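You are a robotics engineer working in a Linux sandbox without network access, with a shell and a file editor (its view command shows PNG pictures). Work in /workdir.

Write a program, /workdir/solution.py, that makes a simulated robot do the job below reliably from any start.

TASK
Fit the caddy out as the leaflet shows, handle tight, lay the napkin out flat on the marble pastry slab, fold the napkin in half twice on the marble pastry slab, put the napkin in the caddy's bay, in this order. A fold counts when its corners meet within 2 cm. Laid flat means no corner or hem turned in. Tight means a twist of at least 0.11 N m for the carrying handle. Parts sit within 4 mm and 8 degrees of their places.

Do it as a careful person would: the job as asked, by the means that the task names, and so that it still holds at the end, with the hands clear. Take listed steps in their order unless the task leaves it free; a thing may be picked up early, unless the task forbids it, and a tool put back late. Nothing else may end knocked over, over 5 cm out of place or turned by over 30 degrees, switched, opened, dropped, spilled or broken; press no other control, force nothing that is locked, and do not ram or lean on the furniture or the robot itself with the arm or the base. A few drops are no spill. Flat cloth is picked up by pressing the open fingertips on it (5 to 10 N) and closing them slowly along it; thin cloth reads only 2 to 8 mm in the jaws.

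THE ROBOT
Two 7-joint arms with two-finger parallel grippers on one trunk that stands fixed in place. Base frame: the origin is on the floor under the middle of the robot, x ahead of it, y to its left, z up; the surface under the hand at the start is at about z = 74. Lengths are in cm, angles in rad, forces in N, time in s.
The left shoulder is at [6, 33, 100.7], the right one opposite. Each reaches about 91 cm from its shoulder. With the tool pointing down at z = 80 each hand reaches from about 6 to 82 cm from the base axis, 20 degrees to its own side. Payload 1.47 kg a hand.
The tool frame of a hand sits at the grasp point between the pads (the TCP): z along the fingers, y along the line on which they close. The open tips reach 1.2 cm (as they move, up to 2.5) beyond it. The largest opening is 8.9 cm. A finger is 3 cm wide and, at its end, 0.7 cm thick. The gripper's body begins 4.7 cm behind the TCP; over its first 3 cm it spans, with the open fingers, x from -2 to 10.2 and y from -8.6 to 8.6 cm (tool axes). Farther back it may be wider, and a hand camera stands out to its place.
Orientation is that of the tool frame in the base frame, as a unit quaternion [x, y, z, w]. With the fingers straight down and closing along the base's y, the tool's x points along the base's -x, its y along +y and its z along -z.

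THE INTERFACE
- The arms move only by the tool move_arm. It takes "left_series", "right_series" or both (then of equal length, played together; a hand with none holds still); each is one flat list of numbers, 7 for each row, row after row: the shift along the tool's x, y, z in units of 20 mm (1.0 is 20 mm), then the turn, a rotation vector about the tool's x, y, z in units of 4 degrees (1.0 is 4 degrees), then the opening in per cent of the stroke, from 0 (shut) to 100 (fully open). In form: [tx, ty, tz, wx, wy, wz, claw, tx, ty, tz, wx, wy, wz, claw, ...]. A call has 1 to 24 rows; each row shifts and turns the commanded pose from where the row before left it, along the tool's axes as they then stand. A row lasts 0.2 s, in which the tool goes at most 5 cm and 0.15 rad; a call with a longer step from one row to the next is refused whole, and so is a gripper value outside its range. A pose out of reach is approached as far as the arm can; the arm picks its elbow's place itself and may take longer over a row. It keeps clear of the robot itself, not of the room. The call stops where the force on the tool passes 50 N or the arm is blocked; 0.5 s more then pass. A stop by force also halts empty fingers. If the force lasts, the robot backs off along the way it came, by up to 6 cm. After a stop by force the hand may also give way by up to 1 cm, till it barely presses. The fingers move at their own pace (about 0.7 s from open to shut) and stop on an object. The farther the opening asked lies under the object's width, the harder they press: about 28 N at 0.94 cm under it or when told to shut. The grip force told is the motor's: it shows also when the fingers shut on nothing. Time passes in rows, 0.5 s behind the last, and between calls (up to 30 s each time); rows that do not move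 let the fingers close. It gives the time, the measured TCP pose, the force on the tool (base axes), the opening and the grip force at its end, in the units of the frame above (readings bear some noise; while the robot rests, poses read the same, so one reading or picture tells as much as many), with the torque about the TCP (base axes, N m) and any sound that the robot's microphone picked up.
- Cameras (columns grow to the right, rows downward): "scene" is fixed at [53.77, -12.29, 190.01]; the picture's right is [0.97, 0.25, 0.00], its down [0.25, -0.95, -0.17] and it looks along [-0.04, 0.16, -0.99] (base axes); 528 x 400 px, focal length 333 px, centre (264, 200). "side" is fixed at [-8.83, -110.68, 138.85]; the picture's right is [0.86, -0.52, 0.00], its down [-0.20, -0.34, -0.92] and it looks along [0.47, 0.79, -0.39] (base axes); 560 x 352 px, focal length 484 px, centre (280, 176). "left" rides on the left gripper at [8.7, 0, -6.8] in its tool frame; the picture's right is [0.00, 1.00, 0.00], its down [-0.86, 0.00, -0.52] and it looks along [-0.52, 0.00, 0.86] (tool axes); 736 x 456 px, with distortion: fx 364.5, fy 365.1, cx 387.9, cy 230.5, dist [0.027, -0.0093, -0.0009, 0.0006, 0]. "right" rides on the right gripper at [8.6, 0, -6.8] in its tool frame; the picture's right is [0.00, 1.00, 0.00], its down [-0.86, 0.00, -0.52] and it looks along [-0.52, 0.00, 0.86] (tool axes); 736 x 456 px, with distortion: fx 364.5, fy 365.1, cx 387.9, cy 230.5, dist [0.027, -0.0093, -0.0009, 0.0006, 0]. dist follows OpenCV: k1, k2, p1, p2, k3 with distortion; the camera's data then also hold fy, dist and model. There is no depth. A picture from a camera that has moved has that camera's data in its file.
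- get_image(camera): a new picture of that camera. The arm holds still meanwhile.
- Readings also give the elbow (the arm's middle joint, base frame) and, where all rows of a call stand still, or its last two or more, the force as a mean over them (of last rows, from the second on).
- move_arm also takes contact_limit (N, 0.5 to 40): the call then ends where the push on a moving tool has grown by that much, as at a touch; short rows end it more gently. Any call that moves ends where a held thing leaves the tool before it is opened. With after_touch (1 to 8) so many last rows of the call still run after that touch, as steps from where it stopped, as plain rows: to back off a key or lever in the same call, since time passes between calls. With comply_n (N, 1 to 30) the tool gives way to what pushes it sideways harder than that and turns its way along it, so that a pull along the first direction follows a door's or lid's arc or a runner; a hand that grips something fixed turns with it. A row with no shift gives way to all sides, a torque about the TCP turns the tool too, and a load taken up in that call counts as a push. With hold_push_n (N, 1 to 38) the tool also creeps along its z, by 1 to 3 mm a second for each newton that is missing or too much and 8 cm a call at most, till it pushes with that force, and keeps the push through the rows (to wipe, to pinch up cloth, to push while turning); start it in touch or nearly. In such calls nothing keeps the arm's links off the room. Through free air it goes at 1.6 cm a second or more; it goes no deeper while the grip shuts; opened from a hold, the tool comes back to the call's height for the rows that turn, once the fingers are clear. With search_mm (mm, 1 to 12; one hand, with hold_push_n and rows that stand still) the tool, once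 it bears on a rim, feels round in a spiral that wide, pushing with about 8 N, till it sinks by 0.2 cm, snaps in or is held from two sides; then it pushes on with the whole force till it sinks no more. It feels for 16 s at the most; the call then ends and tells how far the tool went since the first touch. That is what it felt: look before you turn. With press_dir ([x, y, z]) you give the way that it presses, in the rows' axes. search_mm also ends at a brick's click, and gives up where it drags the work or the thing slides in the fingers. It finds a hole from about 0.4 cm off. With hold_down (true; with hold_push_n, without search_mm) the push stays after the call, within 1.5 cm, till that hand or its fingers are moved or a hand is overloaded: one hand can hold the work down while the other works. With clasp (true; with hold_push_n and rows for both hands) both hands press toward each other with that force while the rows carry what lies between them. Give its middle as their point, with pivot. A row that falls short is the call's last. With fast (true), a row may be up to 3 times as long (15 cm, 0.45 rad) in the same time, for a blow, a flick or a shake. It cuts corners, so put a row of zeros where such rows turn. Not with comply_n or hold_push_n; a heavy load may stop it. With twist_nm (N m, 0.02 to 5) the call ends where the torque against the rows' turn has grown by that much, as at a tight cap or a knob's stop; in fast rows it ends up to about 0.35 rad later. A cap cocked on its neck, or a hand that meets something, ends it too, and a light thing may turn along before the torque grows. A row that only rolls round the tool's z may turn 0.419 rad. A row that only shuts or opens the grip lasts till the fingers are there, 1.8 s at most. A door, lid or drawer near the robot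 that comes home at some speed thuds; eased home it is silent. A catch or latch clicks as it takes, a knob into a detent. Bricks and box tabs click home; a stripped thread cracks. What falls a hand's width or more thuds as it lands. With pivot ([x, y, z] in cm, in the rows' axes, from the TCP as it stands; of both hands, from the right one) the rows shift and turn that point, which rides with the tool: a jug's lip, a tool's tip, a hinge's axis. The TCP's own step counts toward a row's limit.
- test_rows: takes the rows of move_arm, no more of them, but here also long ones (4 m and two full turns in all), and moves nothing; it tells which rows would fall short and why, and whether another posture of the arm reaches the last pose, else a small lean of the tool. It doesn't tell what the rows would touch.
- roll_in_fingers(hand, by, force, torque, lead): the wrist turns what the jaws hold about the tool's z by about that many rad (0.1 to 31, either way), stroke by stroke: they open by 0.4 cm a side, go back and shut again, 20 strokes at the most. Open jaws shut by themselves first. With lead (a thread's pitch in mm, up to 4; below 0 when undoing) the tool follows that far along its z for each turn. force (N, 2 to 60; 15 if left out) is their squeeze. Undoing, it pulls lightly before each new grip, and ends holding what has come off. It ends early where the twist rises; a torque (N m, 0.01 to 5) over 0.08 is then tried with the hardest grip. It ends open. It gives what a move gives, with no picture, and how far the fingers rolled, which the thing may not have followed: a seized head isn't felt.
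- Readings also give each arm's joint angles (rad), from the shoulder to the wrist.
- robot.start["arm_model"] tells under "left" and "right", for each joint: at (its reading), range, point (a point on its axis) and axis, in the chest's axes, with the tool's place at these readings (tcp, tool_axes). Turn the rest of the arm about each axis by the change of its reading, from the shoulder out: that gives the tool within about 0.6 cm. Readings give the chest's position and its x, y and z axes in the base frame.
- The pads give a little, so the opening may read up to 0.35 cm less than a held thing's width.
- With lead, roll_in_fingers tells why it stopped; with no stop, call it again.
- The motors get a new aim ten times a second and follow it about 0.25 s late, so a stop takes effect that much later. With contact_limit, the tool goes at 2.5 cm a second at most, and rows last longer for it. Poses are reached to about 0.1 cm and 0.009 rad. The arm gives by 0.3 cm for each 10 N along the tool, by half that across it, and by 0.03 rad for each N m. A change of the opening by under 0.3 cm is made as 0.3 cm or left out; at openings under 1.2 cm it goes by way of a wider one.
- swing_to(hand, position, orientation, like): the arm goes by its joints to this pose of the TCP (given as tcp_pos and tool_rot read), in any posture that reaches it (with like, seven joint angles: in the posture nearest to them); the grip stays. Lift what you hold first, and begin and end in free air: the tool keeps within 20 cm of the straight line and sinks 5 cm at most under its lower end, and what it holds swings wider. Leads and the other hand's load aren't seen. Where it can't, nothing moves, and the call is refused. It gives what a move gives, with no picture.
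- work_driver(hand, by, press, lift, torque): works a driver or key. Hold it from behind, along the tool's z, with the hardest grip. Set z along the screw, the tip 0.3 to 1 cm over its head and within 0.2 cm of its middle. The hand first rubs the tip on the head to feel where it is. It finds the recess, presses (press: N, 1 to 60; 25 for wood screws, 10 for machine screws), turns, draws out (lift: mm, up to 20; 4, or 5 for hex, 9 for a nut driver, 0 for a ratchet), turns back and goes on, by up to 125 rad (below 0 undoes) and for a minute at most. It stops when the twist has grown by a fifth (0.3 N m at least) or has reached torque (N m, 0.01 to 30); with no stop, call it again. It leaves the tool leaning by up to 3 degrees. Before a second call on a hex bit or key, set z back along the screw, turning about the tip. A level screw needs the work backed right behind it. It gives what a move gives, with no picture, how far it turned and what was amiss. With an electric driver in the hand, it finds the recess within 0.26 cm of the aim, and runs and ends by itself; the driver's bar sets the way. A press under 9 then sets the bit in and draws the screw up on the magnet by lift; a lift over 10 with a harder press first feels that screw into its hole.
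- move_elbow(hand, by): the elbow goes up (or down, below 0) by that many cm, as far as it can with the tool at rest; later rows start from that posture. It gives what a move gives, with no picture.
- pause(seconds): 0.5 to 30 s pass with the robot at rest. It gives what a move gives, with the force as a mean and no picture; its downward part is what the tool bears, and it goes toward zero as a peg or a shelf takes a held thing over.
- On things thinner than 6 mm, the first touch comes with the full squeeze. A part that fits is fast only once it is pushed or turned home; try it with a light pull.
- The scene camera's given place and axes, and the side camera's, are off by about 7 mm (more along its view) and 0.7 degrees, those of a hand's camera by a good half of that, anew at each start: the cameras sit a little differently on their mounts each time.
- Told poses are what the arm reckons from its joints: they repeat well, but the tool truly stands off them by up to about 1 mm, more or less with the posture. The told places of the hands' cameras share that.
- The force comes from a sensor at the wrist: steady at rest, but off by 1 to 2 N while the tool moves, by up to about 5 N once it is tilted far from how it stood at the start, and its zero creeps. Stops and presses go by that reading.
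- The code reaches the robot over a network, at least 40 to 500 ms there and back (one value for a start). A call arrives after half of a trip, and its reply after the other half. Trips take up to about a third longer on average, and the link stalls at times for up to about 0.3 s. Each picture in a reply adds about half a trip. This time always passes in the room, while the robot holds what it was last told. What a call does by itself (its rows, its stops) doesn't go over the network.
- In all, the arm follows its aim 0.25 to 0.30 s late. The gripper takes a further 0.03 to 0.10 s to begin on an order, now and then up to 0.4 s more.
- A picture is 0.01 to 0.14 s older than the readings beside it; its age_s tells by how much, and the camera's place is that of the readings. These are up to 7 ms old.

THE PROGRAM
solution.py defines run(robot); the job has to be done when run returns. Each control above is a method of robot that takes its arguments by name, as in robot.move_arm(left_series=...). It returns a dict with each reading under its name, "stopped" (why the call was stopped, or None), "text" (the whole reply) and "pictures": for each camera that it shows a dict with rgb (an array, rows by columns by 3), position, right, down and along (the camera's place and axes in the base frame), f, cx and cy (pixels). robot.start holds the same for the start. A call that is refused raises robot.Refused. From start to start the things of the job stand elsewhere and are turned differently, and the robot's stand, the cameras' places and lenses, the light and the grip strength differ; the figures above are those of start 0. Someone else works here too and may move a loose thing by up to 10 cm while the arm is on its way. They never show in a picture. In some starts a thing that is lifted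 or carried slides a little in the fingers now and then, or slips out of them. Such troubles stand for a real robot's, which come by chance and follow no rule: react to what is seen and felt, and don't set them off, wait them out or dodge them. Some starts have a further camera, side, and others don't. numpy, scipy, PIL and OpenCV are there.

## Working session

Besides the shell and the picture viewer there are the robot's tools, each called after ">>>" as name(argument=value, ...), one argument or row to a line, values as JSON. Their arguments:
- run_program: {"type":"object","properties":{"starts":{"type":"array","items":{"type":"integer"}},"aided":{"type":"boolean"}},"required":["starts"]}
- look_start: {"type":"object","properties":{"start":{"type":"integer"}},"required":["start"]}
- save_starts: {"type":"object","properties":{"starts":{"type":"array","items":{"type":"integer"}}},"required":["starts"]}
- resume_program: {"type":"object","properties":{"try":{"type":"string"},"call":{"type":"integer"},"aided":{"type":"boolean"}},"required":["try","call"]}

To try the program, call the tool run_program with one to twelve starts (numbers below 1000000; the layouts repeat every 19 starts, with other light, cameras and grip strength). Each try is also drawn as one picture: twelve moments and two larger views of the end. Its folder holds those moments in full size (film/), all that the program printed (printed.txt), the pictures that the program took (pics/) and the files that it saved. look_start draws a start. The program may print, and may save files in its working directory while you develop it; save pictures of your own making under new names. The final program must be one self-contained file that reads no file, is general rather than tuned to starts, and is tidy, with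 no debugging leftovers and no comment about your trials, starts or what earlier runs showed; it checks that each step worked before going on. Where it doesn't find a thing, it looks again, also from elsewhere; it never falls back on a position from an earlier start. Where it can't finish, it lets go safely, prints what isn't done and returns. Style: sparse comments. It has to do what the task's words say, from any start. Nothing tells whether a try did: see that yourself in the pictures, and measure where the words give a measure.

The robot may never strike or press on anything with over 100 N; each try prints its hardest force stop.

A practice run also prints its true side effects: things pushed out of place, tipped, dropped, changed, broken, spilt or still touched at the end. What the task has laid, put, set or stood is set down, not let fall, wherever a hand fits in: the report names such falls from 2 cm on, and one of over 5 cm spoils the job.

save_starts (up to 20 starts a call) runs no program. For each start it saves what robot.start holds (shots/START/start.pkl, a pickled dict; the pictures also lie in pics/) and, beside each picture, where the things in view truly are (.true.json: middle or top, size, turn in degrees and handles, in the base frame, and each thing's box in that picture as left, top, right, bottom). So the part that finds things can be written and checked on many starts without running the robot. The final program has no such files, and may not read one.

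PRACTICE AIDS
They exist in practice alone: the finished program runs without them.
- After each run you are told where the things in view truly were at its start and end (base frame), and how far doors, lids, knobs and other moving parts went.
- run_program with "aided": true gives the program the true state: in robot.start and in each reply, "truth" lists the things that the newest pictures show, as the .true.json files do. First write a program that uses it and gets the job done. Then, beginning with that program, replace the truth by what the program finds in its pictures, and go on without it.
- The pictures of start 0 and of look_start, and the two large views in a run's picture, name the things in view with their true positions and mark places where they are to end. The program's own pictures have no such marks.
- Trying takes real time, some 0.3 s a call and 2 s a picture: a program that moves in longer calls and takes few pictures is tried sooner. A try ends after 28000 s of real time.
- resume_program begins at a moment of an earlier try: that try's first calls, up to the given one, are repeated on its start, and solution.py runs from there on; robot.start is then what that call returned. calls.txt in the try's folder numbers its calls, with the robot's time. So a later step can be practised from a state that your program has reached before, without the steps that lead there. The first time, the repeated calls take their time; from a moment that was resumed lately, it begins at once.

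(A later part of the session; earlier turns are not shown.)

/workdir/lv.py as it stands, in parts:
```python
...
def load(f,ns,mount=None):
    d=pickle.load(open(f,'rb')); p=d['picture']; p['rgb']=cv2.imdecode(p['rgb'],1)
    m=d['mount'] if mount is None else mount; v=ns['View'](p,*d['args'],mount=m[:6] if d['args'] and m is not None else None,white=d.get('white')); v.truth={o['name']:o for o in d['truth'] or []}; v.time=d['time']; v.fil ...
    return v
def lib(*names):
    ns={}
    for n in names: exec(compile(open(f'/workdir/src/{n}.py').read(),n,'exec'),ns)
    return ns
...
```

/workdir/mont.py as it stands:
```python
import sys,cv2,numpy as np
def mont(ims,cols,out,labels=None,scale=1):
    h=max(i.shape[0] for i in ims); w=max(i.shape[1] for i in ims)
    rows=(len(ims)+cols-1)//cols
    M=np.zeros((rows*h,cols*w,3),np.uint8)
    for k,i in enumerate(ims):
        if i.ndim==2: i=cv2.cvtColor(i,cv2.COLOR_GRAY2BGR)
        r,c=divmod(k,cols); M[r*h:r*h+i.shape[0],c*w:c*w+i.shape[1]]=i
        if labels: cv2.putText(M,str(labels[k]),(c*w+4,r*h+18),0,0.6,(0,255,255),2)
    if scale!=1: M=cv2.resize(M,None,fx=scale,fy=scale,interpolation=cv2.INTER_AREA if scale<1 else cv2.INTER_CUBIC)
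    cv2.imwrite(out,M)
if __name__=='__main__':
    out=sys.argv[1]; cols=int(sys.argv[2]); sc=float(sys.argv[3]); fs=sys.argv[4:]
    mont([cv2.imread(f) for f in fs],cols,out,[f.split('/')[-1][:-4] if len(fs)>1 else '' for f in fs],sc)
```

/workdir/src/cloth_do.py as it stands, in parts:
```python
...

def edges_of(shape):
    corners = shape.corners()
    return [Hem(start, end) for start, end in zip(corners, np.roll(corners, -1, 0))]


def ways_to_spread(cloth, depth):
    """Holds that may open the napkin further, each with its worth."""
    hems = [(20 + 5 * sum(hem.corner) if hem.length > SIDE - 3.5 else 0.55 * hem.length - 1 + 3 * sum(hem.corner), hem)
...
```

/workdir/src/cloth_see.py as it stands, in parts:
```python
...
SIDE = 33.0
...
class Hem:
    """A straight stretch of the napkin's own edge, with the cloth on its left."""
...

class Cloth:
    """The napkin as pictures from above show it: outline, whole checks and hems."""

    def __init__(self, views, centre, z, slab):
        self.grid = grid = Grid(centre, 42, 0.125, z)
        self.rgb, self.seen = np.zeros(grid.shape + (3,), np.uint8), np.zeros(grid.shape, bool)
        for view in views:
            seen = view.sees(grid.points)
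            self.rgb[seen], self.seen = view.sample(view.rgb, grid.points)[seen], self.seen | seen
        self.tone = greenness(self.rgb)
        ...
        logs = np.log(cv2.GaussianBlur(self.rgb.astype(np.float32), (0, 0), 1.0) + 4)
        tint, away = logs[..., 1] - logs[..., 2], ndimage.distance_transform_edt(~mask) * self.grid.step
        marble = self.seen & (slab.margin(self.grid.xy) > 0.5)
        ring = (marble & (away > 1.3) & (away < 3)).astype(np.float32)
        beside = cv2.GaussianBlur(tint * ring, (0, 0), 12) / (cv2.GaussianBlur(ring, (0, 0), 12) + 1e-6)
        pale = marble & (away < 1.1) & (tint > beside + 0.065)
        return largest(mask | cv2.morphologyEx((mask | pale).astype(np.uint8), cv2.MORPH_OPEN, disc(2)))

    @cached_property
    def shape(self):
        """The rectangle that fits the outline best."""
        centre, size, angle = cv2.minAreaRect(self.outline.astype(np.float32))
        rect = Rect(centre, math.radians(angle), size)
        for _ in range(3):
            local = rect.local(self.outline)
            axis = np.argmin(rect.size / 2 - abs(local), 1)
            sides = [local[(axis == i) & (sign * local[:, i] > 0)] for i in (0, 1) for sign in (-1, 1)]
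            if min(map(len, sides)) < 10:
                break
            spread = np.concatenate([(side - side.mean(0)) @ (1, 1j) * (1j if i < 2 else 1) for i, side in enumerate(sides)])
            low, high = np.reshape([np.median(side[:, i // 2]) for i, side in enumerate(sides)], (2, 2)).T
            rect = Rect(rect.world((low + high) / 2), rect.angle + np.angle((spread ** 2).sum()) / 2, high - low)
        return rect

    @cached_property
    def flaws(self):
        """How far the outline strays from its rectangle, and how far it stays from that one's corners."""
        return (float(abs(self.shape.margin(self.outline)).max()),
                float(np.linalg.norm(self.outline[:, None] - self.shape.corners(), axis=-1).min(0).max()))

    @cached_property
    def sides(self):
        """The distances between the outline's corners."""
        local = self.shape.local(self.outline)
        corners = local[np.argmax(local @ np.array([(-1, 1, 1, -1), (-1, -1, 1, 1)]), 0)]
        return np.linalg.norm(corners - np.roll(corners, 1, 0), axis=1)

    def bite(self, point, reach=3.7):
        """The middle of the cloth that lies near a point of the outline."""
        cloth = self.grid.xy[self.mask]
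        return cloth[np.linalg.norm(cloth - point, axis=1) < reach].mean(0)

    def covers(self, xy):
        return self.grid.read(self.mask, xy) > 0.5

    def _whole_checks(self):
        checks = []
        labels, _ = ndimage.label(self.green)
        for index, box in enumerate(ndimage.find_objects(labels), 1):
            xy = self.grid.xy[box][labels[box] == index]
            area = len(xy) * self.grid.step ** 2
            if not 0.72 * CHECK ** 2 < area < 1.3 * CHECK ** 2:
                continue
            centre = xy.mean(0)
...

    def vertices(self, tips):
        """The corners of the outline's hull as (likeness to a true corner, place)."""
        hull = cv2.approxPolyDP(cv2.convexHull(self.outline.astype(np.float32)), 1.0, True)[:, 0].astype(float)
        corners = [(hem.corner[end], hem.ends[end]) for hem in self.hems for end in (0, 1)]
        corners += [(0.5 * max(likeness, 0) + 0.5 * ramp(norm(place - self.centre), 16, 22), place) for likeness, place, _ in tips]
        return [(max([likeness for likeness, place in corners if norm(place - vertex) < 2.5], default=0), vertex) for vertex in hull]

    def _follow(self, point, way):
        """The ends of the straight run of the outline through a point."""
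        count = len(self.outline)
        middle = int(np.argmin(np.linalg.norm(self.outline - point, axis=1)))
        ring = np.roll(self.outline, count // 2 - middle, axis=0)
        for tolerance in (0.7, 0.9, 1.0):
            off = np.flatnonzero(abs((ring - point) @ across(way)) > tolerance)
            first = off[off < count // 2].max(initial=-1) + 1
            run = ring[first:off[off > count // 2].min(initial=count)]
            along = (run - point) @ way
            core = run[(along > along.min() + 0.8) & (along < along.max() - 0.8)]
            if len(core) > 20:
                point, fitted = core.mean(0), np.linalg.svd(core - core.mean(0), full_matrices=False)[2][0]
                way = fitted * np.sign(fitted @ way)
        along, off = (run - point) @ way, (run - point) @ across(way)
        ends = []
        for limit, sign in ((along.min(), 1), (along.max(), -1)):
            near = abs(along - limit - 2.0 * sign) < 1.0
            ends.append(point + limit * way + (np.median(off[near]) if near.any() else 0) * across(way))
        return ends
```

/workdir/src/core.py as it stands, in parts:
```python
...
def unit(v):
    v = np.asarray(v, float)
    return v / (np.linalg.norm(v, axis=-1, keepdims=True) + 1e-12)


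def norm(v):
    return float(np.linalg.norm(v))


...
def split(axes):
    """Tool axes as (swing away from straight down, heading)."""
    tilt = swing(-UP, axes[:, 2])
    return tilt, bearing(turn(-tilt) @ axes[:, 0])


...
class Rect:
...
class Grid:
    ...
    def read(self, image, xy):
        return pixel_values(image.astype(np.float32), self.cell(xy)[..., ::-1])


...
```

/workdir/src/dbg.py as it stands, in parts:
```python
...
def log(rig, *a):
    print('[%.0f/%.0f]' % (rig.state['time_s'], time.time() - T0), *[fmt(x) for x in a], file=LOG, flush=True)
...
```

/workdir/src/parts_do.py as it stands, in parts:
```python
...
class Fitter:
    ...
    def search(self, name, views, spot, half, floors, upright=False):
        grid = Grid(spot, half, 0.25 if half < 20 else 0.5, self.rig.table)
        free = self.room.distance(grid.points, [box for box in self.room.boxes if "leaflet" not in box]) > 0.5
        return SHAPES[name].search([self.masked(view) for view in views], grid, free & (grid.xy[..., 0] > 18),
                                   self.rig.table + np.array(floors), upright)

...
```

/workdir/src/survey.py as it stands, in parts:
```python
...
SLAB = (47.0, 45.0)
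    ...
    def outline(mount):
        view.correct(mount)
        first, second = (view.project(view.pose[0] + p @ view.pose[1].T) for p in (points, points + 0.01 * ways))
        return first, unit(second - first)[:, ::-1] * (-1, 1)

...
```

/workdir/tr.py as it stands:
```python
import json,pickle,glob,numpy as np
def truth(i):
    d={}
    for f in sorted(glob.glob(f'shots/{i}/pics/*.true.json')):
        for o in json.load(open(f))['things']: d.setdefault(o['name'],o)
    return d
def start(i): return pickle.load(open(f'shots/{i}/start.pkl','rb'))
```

```bash
cd /workdir && cat lv.py | head -60; cat src/parts_do.py
```

```text
import os,sys,pickle,glob,cv2,numpy as np
sys.path.insert(0,'/workdir/src')
from mont import mont
def load(f,ns,mount=None):
    d=pickle.load(open(f,'rb')); p=d['picture']; p['rgb']=cv2.imdecode(p['rgb'],1)
    m=d['mount'] if mount is None else mount; v=ns['View'](p,*d['args'],mount=m[:6] if d['args'] and m is not None else None,white=d.get('white')); v.truth={o['name']:o for o in d['truth'] or []}; v.time=d['time']; v.file=f; v.table=d['table']
    return v
def lib(*names):
    ns={}
    for n in names: exec(compile(open(f'/workdir/src/{n}.py').read(),n,'exec'),ns)
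    return ns
def top(im): return np.ascontiguousarray(im[::-1,::-1,::-1] if im.ndim==3 else im[::-1,::-1])
def draw_cloth(c,v=None,crop=26,tips=True):
    im=c.rgb.copy(); im[~c.seen]//=2; g=c.grid
    P=lambda xy:tuple(int(round(t)) for t in g.cell(xy)[::-1])
    for p in c.outline: im[P(p)[1],P(p)[0]]=(255,255,0)
    for ce,a in c.checks: cv2.circle(im,P(ce),3,(255,255,255),-1)
    for h in c.hems: cv2.line(im,P(h.ends[0]),P(h.ends[1]),(255,0,255),2); cv2.circle(im,P(h.ends[0]),5,(0,0,255),[1,2,-1][int(2*h.corner[0])]); cv2.circle(im,P(h.ends[1]),5,(0,0,255),[1,2,-1][int(2*h.corner[1])])
    if v is not None and 'napkin' in v.truth:
        for q in v.truth['napkin']['own_corners']: cv2.circle(im,P(q),3,(255,0,0),-1)
    x,y=P(c.centre); n=int(crop/g.step); im=cv2.copyMakeBorder(im,n,n,n,n,0)[y:y+2*n,x:x+2*n]
    im=top(im)
    if tips:
        for sc,p,o in c.tips()[:3]:
            q=P(p); q=(n-(q[0]-x),n-(q[1]-y)); cv2.putText(im,'%.1f'%sc,q,0,0.5,(255,0,0),2); cv2.circle(im,q,2,(255,0,0),-1)
    return im
# ---------------------------------------------------------------- fitting the caddy out

# For each part: how far above its foot the fingertips end, and its width there.
GRASPS = {"handle": (6.8, 2.6), "salt shaker": (2.1, 3.4), "pepper shaker": (2.1, 3.4),
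          "toothpick holder": (2.0, 2.8), "mustard pot": (1.8, 4.4), "lid": (1.25, 1.4)}
DEPTHS = dict.fromkeys(HOLES, 1.2) | {"handle": 0.8, "lid": 0.63}
# How far a part has to sink to be in its hole, and where to try for the hole.
SUNK = dict.fromkeys(HOLES, 0.6) | {"handle": 0.35, "lid": 0.3}
PECKS = [at(radius * ray(2 * np.pi * i / count), 0) for radius, count in ((0, 1), (0.2, 6), (0, 1), (0.4, 9)) for i in range(count)]
# Heights over the table of the table, the board, the bay's floor, the caddy's top, and of the handle in its block.
LEVELS, BLOCK = np.array([0.0, 1.0, CADDY_TOP - BAY_DEPTH, CADDY_TOP]), 1.8
LEVEL = np.eye(3)[:2]
HOVER = 3.2
TWIST, PITCH_MM = 0.16, 1.0


def percent(width):
    return min(100 * width / STROKE, 100)


class Fitter:
    """Puts the parts into the caddy with one hand, in the leaflet's order."""

    def __init__(self, rig, room, slab, views):
        self.rig, self.room, self.slab, self.hand = rig, room, slab, "left"
        self.top, self.caddy = rig.table + CADDY_TOP, None
        self.places, self.hints, self.seated = {}, {}, set()
        self.load, self.tight = None, False
        self.find_caddy([view for view in views if view.hand])

    def free_holes(self):
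        return [name for name in HOLES if name not in self.seated]

    def seat(self, name):
        if name == "lid":
            return Place(self.seat("mustard pot").along(SHAPES["mustard pot"].height - DEPTHS[name]))
        return Place(at(self.caddy.world((HOLES[name][0], HOLE_ROW)), self.top - DEPTHS[name]))

    def in_seat(self, name, place):
        offset = place.foot - self.seat(name).foot
        return norm(offset[:2]) < 0.4 and abs(offset[2]) < (0.7 if name == "handle" else 0.3) and place.tilt < 0.1

    def note_caddy(self, caddy):
        self.caddy = caddy
        width, length = CADDY
        for name, centre, size in (("row", (0, HOLE_ROW), (width, 5.8)), ("end", (0, 0.4 - length / 2), (width, 0.8)),
                                   ("side", (width / 2 - 0.4, 0), (0.8, length)),
                                   ("other side", (0.4 - width / 2, 0), (0.8, length))):
            self.room.add("caddy " + name, Rect(caddy.world(centre), caddy.angle, size), self.top)
        for name in self.seated:
            self.note(name, self.seat(name))

    def shift_caddy(self, shift):
        self.note_caddy(Rect(self.caddy.centre + shift[:2], self.caddy.angle, CADDY))

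    def note(self, name, place):
        shape, self.places[name] = SHAPES[name], place
        middle, lean = place.along(shape.height / 2), math.sin(place.tilt)
        self.room.add(name, Rect(middle, bearing(place.axis), (shape.height * lean, 0)),
                      max(place.along(shape.height)[2], place.foot[2]) + shape.radius * lean, shape.radius)

    def note_found(self, name, place):
        """Notes a loose part; an upright one stands on a surface of known height."""
        levels = self.rig.table + (np.array([BLOCK]) if name == "handle" else LEVELS)
        level = levels[np.argmin(abs(levels - place.foot[2]))]
        if place.tilt < 0.1 and abs(level - place.foot[2]) < 0.4 and not self.in_seat(name, place):
            place = Place(at(place.along(SHAPES[name].height / 2), level))
            if name == "handle":
                self.room.add("block", Rect(place.foot, 0), level + 0.8, 3.2)
        self.note(name, place)

    def forget(self, name):
        if name in self.places:
            self.hints[name] = self.places.pop(name).along(SHAPES[name].height / 2)
        self.room.boxes.pop(name, None)
        self.seated.discard(name)

    def masked(self, view, before=None, but=()):
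        """A picture without the known parts, or without those that stand before a place."""
        far = np.inf if before is None else norm(before - view.origin)
        return view.without([hull for name, place in self.places.items() for hull in SHAPES[name].hulls(place)
                             if name not in but and norm(place.along(SHAPES[name].height) - view.origin) < far])

    def find_caddy(self, views=()):
        first = self.caddy.centre if self.caddy else self.slab.centre + (0, 40)
        for spot in [None] * bool(views) + [first + shift for shift in ((0, 0), (10, -12), (-5, 15))]:
            if spot is not None:
                views = [self.room.view(self.hand, spot, 46, offset) for offset in ((-6, 0), (6, -12))]
            caddy = find_caddy(views, self.rig.table, self.free_holes(), self.caddy)
            log(self.rig, 'caddy', find_caddy.info, caddy and (caddy.centre, np.degrees(caddy.angle)), TRUTH.get('table caddy'))
            if caddy:
                return self.note_caddy(caddy)
        raise Failed("the caddy was not found")

    def follow_caddy(self, view, holes):
        """Fits the caddy anew to a close picture; tells whether it is there."""
        views, old = [self.masked(view)], self.caddy
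        for steps, least in (((0,), 0.62), ((0, -0.7, 0.7, -1.4, 1.4), 0.5)):
            guesses = [Rect(old.centre + shift, old.angle, CADDY) for shift in lattice(steps, steps)]
            caddy, share = fit_caddy(views, guesses, self.rig.table, holes, 0.35)
            log(self.rig, ' caddy', caddy.centre - old.centre, np.degrees(caddy.angle - old.angle), share)
            if share > least + 0.15 * (norm(caddy.centre - old.centre) > 0.5):
                self.note_caddy(caddy)
                return True
        return False

    def search(self, name, views, spot, half, floors, upright=False):
        grid = Grid(spot, half, 0.25 if half < 20 else 0.5, self.rig.table)
        free = self.room.distance(grid.points, [box for box in self.room.boxes if "leaflet" not in box]) > 0.5
        return SHAPES[name].search([self.masked(view) for view in views], grid, free & (grid.xy[..., 0] > 18),
                                   self.rig.table + np.array(floors), upright)

    def sweep(self, spot):
        """Looks at a wide area from three sides; notes the parts that clearly stand there, and hints of the others."""
        views = [self.room.view(self.hand, spot + (ahead, 0), 46, offset)
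                 for ahead, offset in ((4, (-8, -22)), (7, (5, 0)), (0, (-2, 20)))]
        for upright in (True, False):
            for name in [name for name in SHAPES if name not in self.places]:
                place = self.search(name, views, spot, 36, (0, 1, 1.7), upright)
                log(self.rig, 'found', NPIC[0], name, place.foot, place.axis, place.edges, place.score, 'ERR', err(name, place))
                if upright and place.edges > 0.6 and place.score > 0.61:
                    self.note_found(name, place)
                elif not upright and place.score > 0.4:
                    self.hints[name] = place.along(SHAPES[name].height / 2)

    def study(self, name):
        """Looks closely at where a part was last seen, for the part in any position."""
        spot, seat = self.hints.pop(name), self.seat(name)
        out = self.rig.outward(self.hand, spot)
        views = [self.room.view(self.hand, spot, 30, 12 * ray(out + side)) for side in (-1.9, 0, 1.9)]
        place = SHAPES[name].settle([self.masked(view, seat.along(SHAPES[name].height / 2)) for view in views], seat,
                                    (0.25, 0.25, 0.02), 0.25 * LEVEL, DEPTHS[name] + 0.02)
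        if not (place.edges > 0.55 and place.score > 0.5 and self.in_seat(name, place)):
            place = self.search(name, views, spot, 14, [*LEVELS, seat.foot[2] - self.rig.table])
        log(self.rig, 'studied', NPIC[0], name, place.foot, place.axis, place.edges, place.score, 'ERR', err(name, place))
        if place.edges > 0.5 and place.score > 0.45:
            self.note_found(name, place)

    def locate(self, name):
        away = unit(self.caddy.centre - self.slab.centre)
        for shift in (None, 20 * away, (0, 0), 38 * away, 20 * away + (16, 0), 20 * away - (16, 0), -30 * away):
            if name not in self.places and shift is not None:
                self.hints.clear()
                self.sweep(self.caddy.centre + shift)
            for other in [other for other in SHAPES if other in self.hints]:
                self.study(other)
            if name in self.places:
                return self.places[name]
        raise Failed(f"the {name} was not found")

    def best_pose(self, name, feet, turns, held, front, floor, cost=0.0):
        """Of the poses that put a held part's foot at these places, turned so, the one with most room."""
        rig, hand = self.rig, self.hand
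        axes = turns @ held[1].T
        positions = feet - axes @ held[0]
        margin = np.minimum(self.room.margins(hand, positions, axes, front, [name], floor),
                            self.room.margins(hand, positions + 6 * UP, axes, front, [name]))
        wrist = np.array([wrap(split(r)[1] - rig.outward(hand, p)) for p, r in zip(positions, axes)])
        margin = np.minimum(margin, 10 * (WRIST_RANGE - abs(wrist)))
        merit = np.minimum(margin, 0.3) * 8 + np.minimum(margin, 1.5) - cost - 0.03 * abs(wrist - rig.wrist(hand))
        best = np.argmax(merit)
        return merit[best], margin[best], (positions[best], axes[best])

    def setting(self, name, held, foot, floor):
        """The best pose to set a held part upright at a place, if possible with that place in sight."""
        turns = turn(np.outer(np.radians(np.arange(0, 360, 7.5)), UP))
        eyes = turns @ held[1].T @ (CAMERA - held[0]) + (HOVER + 1) * UP
        sight = self.room.distance(foot + np.linspace(0.3, 0.7, 8)[:, None] * eyes[:, None], [name]).min(1)
        return self.best_pose(name, foot, turns, held, finger_shape(GRASPS[name][1] + 0.9), floor, 0.6 * ramp(sight, 1, 0))

    def grasp(self, name, place):
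        """The best pose to take a part at, and how wide to open for it."""
        height, width = GRASPS[name]
        lowest = min(place.foot[2], place.along(SHAPES[name].height)[2]) - SHAPES[name].radius * math.sin(place.tilt)
        spins = bearing(place.axis) + np.radians(np.arange(0, 360, 10))
        turns, options = turn(swing(UP, place.axis)) @ turn(np.outer(spins, UP)), []
        for cock in (0, 0.2, -0.2, 0.35, -0.35, 0.55, 0.7, -0.55, -0.7):
            frame = tool(0, cock).T
            held = tip_length(width) * UP - frame @ UP * (height + FINGER * abs(math.sin(cock))), frame
            fits = self.setting(name, held, self.seat(name).foot, self.top)[1] > 0.3
            cost = abs(cock) * (2 + 6 * (name == "handle")) + 0.8 * (not fits)
            for gap in (1.8, 1.0):
                options.append((*self.best_pose(name, place.foot, turns, held, finger_shape(width + gap), lowest,
                                                cost + 0.5 * (gap < 1.5)), width + gap))
        _, margin, pose, opening = max(options, key=lambda option: option[0])
        log(self.rig, ' grasp', margin, pose[0], split(pose[1]), opening)
        if margin < -0.3:
            raise Failed(f"there is no room to take the {name}")
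        return pose, opening

    def take(self, name):
        """Grips a part where a last look shows it; gives its place."""
        rig, hand, shape = self.rig, self.hand, SHAPES[name]
        before = self.places[name]
        (position, axes), opening = self.grasp(name, before)
        back = UP * (shape.height - GRASPS[name][0] + 3.0 if before.tilt < 1 else 6.0)
        self.room.reach(hand, (position + back, axes), percent(opening))
        view = self.masked(rig.look(hand), before.along(shape.height / 2), [name])
        place = shape.settle([view], before, (0.3, 0.15, 0.03) if before.tilt > 1e-4 else (0.3, 0.04, 0.002),
                             0.35 * LEVEL, 0.75 if name == "handle" else -1.0)
        log(rig, 'close', NPIC[0], name, place.foot - before.foot, place.axis, place.edges, place.score, 'ERR', err(name, place))
        if not place.shown or norm(place.foot - before.foot) > 0.9:
            raise Halted(f"the {name} is not where it was")
        self.note(name, place)
        change = turn(swing(before.axis, place.axis))
        position, axes = place.foot + change @ (position - before.foot), change @ axes
        rig.go(hand, (position + back - 1.5 * UP, axes))
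        if rig.go(hand, (position, axes), step=0.6, contact_limit=4) and rig.pose(hand)[0][2] > position[2] + 0.6:
            raise Halted("the fingers met something")
        rig.go(hand, (None, None, 0))
        log(rig, ' shut', rig.width(hand), rig.force(hand), rig.pose(hand)[0] - position)
        self.check_hold(name)
        return place

    def holds(self, name):
        return abs(self.rig.width(self.hand) - GRASPS[name][1] + 0.05) < 0.4

    def check_hold(self, name):
        if not self.holds(name):
            raise Halted(f"the {name} is not in the fingers")

    def held(self, place):
        """A part's foot and axes as seen from the tool."""
        position, axes = self.rig.pose(self.hand)
        return axes.T @ (place.foot - position), axes.T @ turn(swing(UP, place.axis))

    def placed(self, held):
        position, axes = self.rig.pose(self.hand)
        return Place(position + axes @ held[0], axes @ held[1][:, 2])

    def carry(self, name, held, pose):
        shape = SHAPES[name]
        load = [(*(held[0] + z * held[1][:, 2]), shape.radius) for z in np.arange(0, shape.height, 1.5)]
        front = np.concatenate([finger_shape(GRASPS[name][1]), load])
        self.room.travel(self.hand, pose, front, self.top + 1.0, [name], wanted=1.2)
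        self.check_hold(name)

    def inspect(self, name, held):
        """Looks at the held part and at where it goes; gives how it is held."""
        rig, shape = self.rig, SHAPES[name]
        view, expected = rig.look(self.hand), self.placed(held)
        clear = self.masked(view, expected.along(shape.height / 2), [name])
        place = shape.settle([clear], expected, (0.25, 0.03, 0.02 if name == "handle" else 0.004), 0.25 * view.pose[1].T[:1])
        log(rig, 'held', NPIC[0], name, view.pose[1].T @ (place.foot - expected.foot), place.axis - expected.axis, place.edges, place.score, 'ERR', err(name, place), rig.width(self.hand))
        if not place.shown or norm(place.foot - expected.foot) > 0.35:
            slid = [shape.refine([clear], Place(expected.along(-drop), expected.axis), (0.08, 0.3, 0.004), (8, 5, 3))
                    for drop in np.arange(0, 3.0, 0.3)]
            place = max([place, *slid], key=lambda fit: fit.edges)
            log(rig, ' SLID', view.pose[1].T @ (place.foot - expected.foot), place.edges, place.score, 'ERR', err(name, place))
        if place.edges < 0.3:
            raise Halted(f"the {name} lies askew in the fingers")
        self.note(name, place)
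        if name == "lid":
            seat = self.seat("mustard pot")
            pot = SHAPES["mustard pot"].settle([self.masked(view, but=["mustard pot"])], seat, (0.3, 0.04, 0.002),
                                               0.3 * LEVEL, DEPTHS["mustard pot"])
            log(rig, ' pot', pot.foot - seat.foot, pot.edges, 'ERR', err('mustard pot', pot))
            if pot.edges > 0.5:
                self.shift_caddy(pot.foot - seat.foot)
                return self.held(place)
        elif self.follow_caddy(view, self.free_holes()):
            return self.held(place)
        raise Halted("the caddy is not where it was")

    def lower(self, name, held, foot, pecks):
        """Lowers the held part upright until it bears, at one place after another; tells whether it sank in."""
        rig, hand, heights = self.rig, self.hand, []
        axes = turn(swing(self.placed(held).axis, UP)) @ rig.pose(hand)[1]
        for shift in pecks:
            position = foot + shift - axes @ held[0]
            hover = position + (DEPTHS[name] + 0.6) * UP
            rig.go(hand, rig.above(hand, hover[2] - rig.table), (hover, axes), (), step=1.5)
            rig.go(hand, (position - 0.8 * UP, axes), step=0.2, contact_limit=3)
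            log(rig, ' lowered', self.placed(held).foot - foot, rig.force(hand))
            if self.placed(held).foot[2] - foot[2] > 0.3:
                rig.play({hand: [[0] * 7] * 7}, hold_push_n=6, press_dir=list(axes.T @ -UP))
                log(rig, ' pressed', self.placed(held).foot - foot, rig.force(hand))
            self.check_hold(name)
            heights.append(self.placed(held).foot[2] - foot[2])
            if heights[-1] < max(np.median(heights), DEPTHS[name]) - SUNK[name]:
                return True
        return False

    def release(self, name):
        rig, hand = self.rig, self.hand
        self.load = None
        rig.move([{hand: (None, None, percent(max(rig.width(hand), GRASPS[name][1]) + 0.9)), "rows": 3}])
        height = rig.pose(hand)[0][2] - rig.table + SHAPES[name].height - GRASPS[name][0] + 3.0
        rig.go(hand, rig.above(hand, min(height, 20)), step=2.5)

    def tighten(self):
        """Screws the handle in, if the fingers are in line with it."""
        rig, rolled, self.load = self.rig, 0.0, None
        for _ in range(3 * (norm(split(rig.pose(self.hand)[1])[0]) < 0.08)):
            stopped = rig.call("roll_in_fingers", hand=self.hand, by=25, force=20, torque=TWIST, lead=PITCH_MM)
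            log(rig, 'roll', rig.pose(self.hand)[0], rig.width(self.hand), stopped, rig.state.get("fingers rolled"))
            rolled += abs(float(rig.state["fingers rolled"]))
            again, self.tight = self.tight, "torque asked for" in (stopped or "")
            if self.tight and (again or rolled > 12) or "nothing" in (stopped or ""):
                return

    def put(self, name, held):
        """Takes the held part to its seat and lets go of it."""
        rig, hand = self.rig, self.hand
        _, margin, pose = self.setting(name, held, self.seat(name).foot, self.top)
        log(rig, ' setting', margin, pose[0], split(pose[1]))
        if margin < 0.1:
            foot = at(self.caddy.world(BAY_CENTRE), self.top - BAY_DEPTH)
            pose = self.setting(name, held, foot, foot[2])[2]
            self.carry(name, held, (pose[0] + HOVER * UP, pose[1]))
            self.lower(name, held, foot, PECKS[:1])
            self.note(name, self.placed(held))
            self.load = None
            raise Halted(f"the {name} needs another grip")
        for pecks in (PECKS[:8], PECKS):
            self.carry(name, held, (pose[0] + (DEPTHS[name] + HOVER) * UP, pose[1]))
            held = self.inspect(name, held)
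            if self.lower(name, held, self.seat(name).foot, pecks):
                self.note(name, self.placed(held))
                return self.shift_caddy(self.placed(held).foot - self.seat(name).foot)
            rig.go(hand, (rig.pose(hand)[0] + HOVER * UP,), step=1.5)
        raise Halted(f"the {name} does not go in")

    def confirm(self, name):
        """Checks with the hand just above it that a part sits in its place."""
        view = self.rig.look(self.hand)
        self.note(name, self.seat(name))
        there = name == "lid" or self.follow_caddy(view, [hole for hole in self.free_holes() if hole != name])
        seat = self.seat(name)
        place = SHAPES[name].settle([self.masked(view, seat.along(SHAPES[name].height / 2), [name, "mustard pot"])],
                                    seat, (0.25, 0.25, 0.02), 0.25 * LEVEL, DEPTHS[name] + 0.02)
        log(self.rig, 'seated', NPIC[0], name, place.foot - seat.foot, place.tilt, place.edges, place.score, 'ERR', err(name, place), 'GOAL', err(name, seat))
        if not (there and place.shown and self.in_seat(name, place)):
            raise Halted(f"the {name} does not sit in its place")

    def recover(self, name):
        """Sets a part that is still held back where it came from, and gets the hand clear."""
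        rig, hand = self.rig, self.hand
        if self.load and self.holds(name):
            held, (position, axes), place = self.load
            self.carry(name, held, (position + 2.0 * UP, axes))
            rig.go(hand, (position - 0.5 * UP,), step=0.2, contact_limit=3)
            self.note(name, place)
        elif self.load:
            self.note(name, self.placed(self.load[0]))
        self.release(name)
        self.forget(name)
        self.find_caddy()

    def fit(self, name):
        rig, hand = self.rig, self.hand
        entered = self.in_seat(name, self.locate(name))
        if entered and (self.tight or name != "handle"):
            return
        place = self.take(name)
        if not entered:
            self.load = self.held(place), rig.pose(hand), place
            self.put(name, self.load[0])
        if name == "handle":
            self.tighten()
        self.release(name)
        self.confirm(name)
        if name == "handle" and not self.tight:
            raise Halted("the handle is not tight")

    def fit_out(self):
        for name in SHAPES:
            for again in range(7):
                try:
                    if again:
                        self.recover(name)
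                    self.fit(name)
                    break
                except Halted as halt:
                    log(self.rig, 'HALT', halt)
            else:
                raise Failed(f"the {name} could not be put in its place")
            self.seated.add(name)
            self.note(name, self.seat(name))
```

```bash
cd /workdir && cat ed.py && python - <<'E'
from ed import *
s=open('src/cloth_see.py').read()
a=s.index('    @cached_property\n    def flaws'); b=s.index('    def covers')
new='''    @cached_property
    def corners(self):
        """Where the straight lines along the outline's four sides cross."""
        lines = []
        for edge in edges_of(self.shape):
            along, inward = ((self.outline - edge.ends.mean(0)) @ way for way in (edge.way, edge.inward))
            weight, line = 1.0 * ((abs(along) < edge.length / 2 - 1.5) & (inward < 4)), np.zeros(2)
            for _ in range(8 * (weight.sum() > 10)):
                line = np.polyfit(along, inward, 1, w=weight / np.hypot(1, (inward - np.polyval(line, along)) / 0.25))
            normal = edge.inward - line[0] * edge.way
            lines.append((*normal, normal @ edge.ends.mean(0) + line[1]))
        lines = np.array(lines)
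        return np.array([np.linalg.lstsq(pair[:, :2], pair[:, 2], rcond=None)[0] for pair in np.stack([np.roll(lines, 1, 0), lines], 1)])

    @cached_property
    def edges(self):
        return [Hem(start, end) for start, end in zip(self.corners, np.roll(self.corners, -1, 0))]

    @cached_property
    def dents(self):
        """Where the outline falls short of a whole napkin's, as (depth, place on the outline, way out)."""
        dents = []
        for index, edge in enumerate(self.edges):
            before, after = self.edges[index - 1], self.edges[index - 3]
            out = -unit(edge.inward + before.inward)
            near = self.outline[np.argmin(np.linalg.norm(self.outline - edge.ends[0], axis=1))]
            gap = norm(near - edge.ends[0])
            dents.append((gap, near, out if gap < 1.5 else unit(out + unit(edge.ends[0] - near))))
            along, inward = ((self.outline - edge.ends[0]) @ way for way in (edge.way, edge.inward))
            for share in (0.27, 0.73):
                notch = inward * ((inward < 8) & (abs(along - share * edge.length) < 0.23 * edge.length)
                                  & (np.minimum(along, edge.length - along) > 2 + 1.5 * inward))
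                short = SIDE - before.length - share * (after.length - before.length)
                place = self.outline[np.argmax(notch)] if notch.max() > short else edge.ends[0] + share * edge.length * edge.way
                dents.append((max(notch.max(), short), place, -edge.inward))
        return dents

'''
s=s[:a]+new+s[b:]
s=s.replace('''class Cloth:
''','''def edges_of(shape):
    corners = shape.corners()
    return [Hem(start, end) for start, end in zip(corners, np.roll(corners, -1, 0))]


class Cloth:
''')
a=s.index('    def vertices'); b=s.index('    def _follow'); s=s[:a]+s[b:]
open('src/cloth_see.py','w').write(s)
E
cp src/cloth_do.py src/cloth_do_044.py
cat > c14.py <<'E'
# c14.py RUN minopen : dents vs truth
from lv import *
import re,glob
from tr import truth
ns=lib('core','survey','cloth_see'); globals().update(ns)
run=sys.argv[1]; R=[]
for d in sorted(glob.glob(f'runs/{run}_start*')):
    s=int(d.split('start')[1]); slab=Rect(truth(s%19)['marble pastry slab']['top'],0,SLAB)
    for p in open(d+'/log.txt').read().split('LOOK ')[1:]:
        k=int(p.split()[0]); o=float(re.search(r'open (\S+)',p)[1])
        if o<float(sys.argv[2]): continue
        vs=[load(glob.glob(f'{d}/view_{k:03d}_*.pkl')[0],ns)]
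        if (f:=glob.glob(f'{d}/view_{k-1:03d}_*.pkl')) and vs[0].time-(w:=load(f[0],ns)).time<8: vs.insert(0,w)
        v=vs[-1]; c=Cloth(vs,v.truth['napkin']['centre'],74.2,slab); q=np.array(v.truth['napkin']['own_corners'])
        for i,x in enumerate(c.corners):
            j=np.argmin(np.linalg.norm(q[:,:2]-x,axis=1)); R.append((s,k,o,c.dents[3*i][0],norm(q[j,:2]-x),q[j,2]-74.1,c.dents[3*i+1][0],c.dents[3*i+2][0],max(t[0] for t in c.dents)))
pickle.dump(np.array(R),open('/tmp/R.pkl','wb'))
E
python c14.py 044 0.9; python - <<'E'
import pickle,numpy as np,cv2
R=pickle.load(open('/tmp/R.pkl','rb')); print(len(R)//4)
im=np.full((520,1300,3),255,np.uint8)
for k in range(11): cv2.line(im,(0,510-50*k),(1300,510-50*k),(220,220,220)); cv2.putText(im,'%.1f'%(k/4),(0,508-50*k),0,.4,(0,0,0))
for k in range(8): cv2.line(im,(30+100*k,0),(30+100*k,520),(220,220,220)); cv2.putText(im,str(k),(32+100*k,12),0,.4,(0,0,0))
for r in R: cv2.circle(im,(int(30+100*r[4]),int(510-200*r[3])),3,(0,0,255) if r[5]>1.2 else (0,160,0) if r[5]>0.5 else (255,0,0),-1)
for r in R[::4]: cv2.circle(im,(int(830+4500*(r[2]-.9)),int(510-200*r[8])),3,(0,0,0),-1)
cv2.imwrite('/tmp/a.png',im)
for r in R.reshape(-1,4,9):
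    if r[0,2]>=0.98: print(int(r[0,0]),int(r[0,1]),r[0,2],'gap',r[:,3].round(1),'true',r[:,4].round(1),'z',r[:,5].round(1),'hem',r[:,6:8].max().round(1))
E
```

```text
def sub(f,a,b,n=1):
    f='/workdir/src/'+f+'.py'; s=open(f).read(); assert s.count(a)>=1,(f,a); open(f,'w').write(s.replace(a,b,n))
def between(f,a,b,new):
    f='/workdir/src/'+f+'.py'; s=open(f).read(); i=s.index(a); j=s.index(b,i) if b else len(s); open(f,'w').write(s[:i]+new+s[j:])
69
57 17 0.98 gap [0.5 0.6 0.7 0.2] true [0.2 1.1 0.2 0.1] z [0.  1.2 0.  0. ] hem 0.7
58 22 0.98 gap [3.3 0.4 1.5 0.6] true [4.1 0.6 1.4 0.2] z [0. 0. 0. 0.] hem 1.2
58 23 0.98 gap [3.4 0.4 0.4 0.5] true [4.2 0.6 0.2 0.1] z [0. 0. 0. 0.] hem 1.4
58 25 0.98 gap [1.7 0.5 1.5 1.1] true [2.5 0.7 1.2 0.7] z [1.2 0.  0.  0. ] hem 1.1
59 19 0.98 gap [0.8 1.5 0.3 0.6] true [0.1 2.2 0.2 1.6] z [0.  0.  0.2 0. ] hem 0.7
59 20 0.98 gap [0.8 1.2 0.1 0.6] true [0.2 1.9 0.2 1.5] z [0.  0.  0.3 0. ] hem 0.7
59 22 0.98 gap [0.4 1.5 0.8 0.3] true [0.2 2.6 0.1 0.6] z [0.  1.3 0.  0.6] hem 0.8
59 23 0.98 gap [0.5 1.6 0.8 0.5] true [0.1 2.7 0.2 0.3] z [0.  1.3 0.  0.7] hem 0.6
59 24 0.98 gap [0.3 1.6 0.9 0.8] true [0.1 2.3 0.2 0.8] z [0.1 1.3 0.  0.1] hem 0.7
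60 14 1.0 gap [0.5 0.5 0.1 0.6] true [0.4 0.9 0.6 1. ] z [0.1 1.6 0.  0.6] hem 0.7
60 16 0.98 gap [0.5 0.4 0.6 1.2] true [0.4 0.8 0.4 1.2] z [0.1 1.6 0.  0. ] hem 0.7
60 18 0.98 gap [0.7 0.5 0.9 0.2] true [0.6 0.2 1.6 0.2] z [0.2 0.2 2.2 0. ] hem 0.6
61 15 0.98 gap [0.4 0.4 0.4 0.6] true [0.3 0.4 0.3 1. ] z [0.  0.  0.  0.6] hem 0.5
61 19 1.0 gap [0.3 0.5 0.3 1. ] true [0.5 0.5 0.  1.3] z [0.  0.  0.  0.9] hem 0.6
64 13 0.98 gap [1.  0.2 0.4 1.9] true [1.4 0.5 1.  3.9] z [1.1 0.  1.9 0.7] hem 0.9
64 14 0.98 gap [1.1 0.2 0.3 1.8] true [1.4 0.3 0.6 3.8] z [1.1 0.  0.6 0.6] hem 0.8
64 19 0.99 gap [0.8 0.5 0.8 1.8] true [1.2 0.3 1.2 3.6] z [1.1 0.  0.  1. ] hem 0.7
64 20 0.98 gap [1.9 1.1 0.9 0.3] true [3.6 1.3 0.7 0.2] z [0.9 1.1 0.  0. ] hem 0.7
64 22 0.99 gap [0.8 0.4 1.  1.9] true [1.1 0.4 1.2 3.6] z [1.1 0.  0.  0.9] hem 0.7
66 15 0.98 gap [0.3 2.2 0.2 0.8] true [0.2 4.1 0.1 1.6] z [0.1 0.  0.  1.4] hem 0.8
66 17 0.98 gap [2.2 0.3 0.  0.2] true [4.2 0.  0.3 0.3] z [0.  0.  0.  0.2] hem 0.9
66 21 0.99 gap [0.2 2.1 0.2 1.1] true [0.2 4.1 0.1 1.4] z [0.4 0.  0.  0. ] hem 0.7
66 23 0.99 gap [2.2 0.2 0.8 0.2] true [4.1 0.2 1.3 0.3] z [0.  0.  0.  0.4] hem 0.9
66 24 0.98 gap [2.2 0.2 0.4 0.1] true [4.1 0.1 0.6 0.3] z [0.  0.  0.  0.4] hem 0.9
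67 19 0.98 gap [0.4 0.8 0.3 0.7] true [0.2 1.  0.3 1.7] z [0.1 1.6 0.  2.5] hem 0.9
67 20 0.99 gap [0.3 0.7 0.7 0.7] true [0.1 0.3 0.4 0.9] z [0.1 0.  0.2 0. ] hem 0.6
68 26 0.98 gap [0.5 1.8 0.1 0.8] true [0.1 2.7 0.4 1. ] z [0.6 0.  1.4 0. ] hem 0.7
68 27 0.98 gap [0.6 1.8 0.1 1. ] true [0.1 2.7 0.1 0.9] z [0.6 0.  1.2 0. ] hem 0.7
69 20 0.98 gap [1.2 0.6 0.3 0.3] true [0.7 0.4 0.6 0.1] z [0.  0.6 0.  0. ] hem 0.7
69 22 0.98 gap [1.5 0.9 1.1 0.2] true [0.7 0.8 2.5 0.1] z [0.  0.5 0.  0. ] hem 0.6
69 23 0.98 gap [0.5 1.4 0.3 1.1] true [0.4 2.5 0.4 0.8] z [0.5 0.  0.  0. ] hem 0.6
69 24 1.0 gap [0.4 1.1 0.3 1.4] true [0.4 2.  0.5 1.6] z [0.1 0.  0.1 0. ] hem 0.7
69 25 1.0 gap [0.5 1.1 0.2 1.4] true [0.3 2.  0.5 1.6] z [0.1 0.  0.1 0. ] hem 0.7
69 26 0.98 gap [0.4 1.5 0.1 1.4] true [0.3 2.4 0.2 1.3] z [0.1 0.  0.  0. ] hem 0.6
71 27 0.98 gap [0.6 0.7 0.5 0.4] true [0.5 0.4 0.4 0.3] z [0.  0.  0.  0.2] hem 0.7
72 27 0.98 gap [0.5 0.6 0.9 0.4] true [0.9 0.3 0.9 0.4] z [0. 0. 0. 0.] hem 0.7
```

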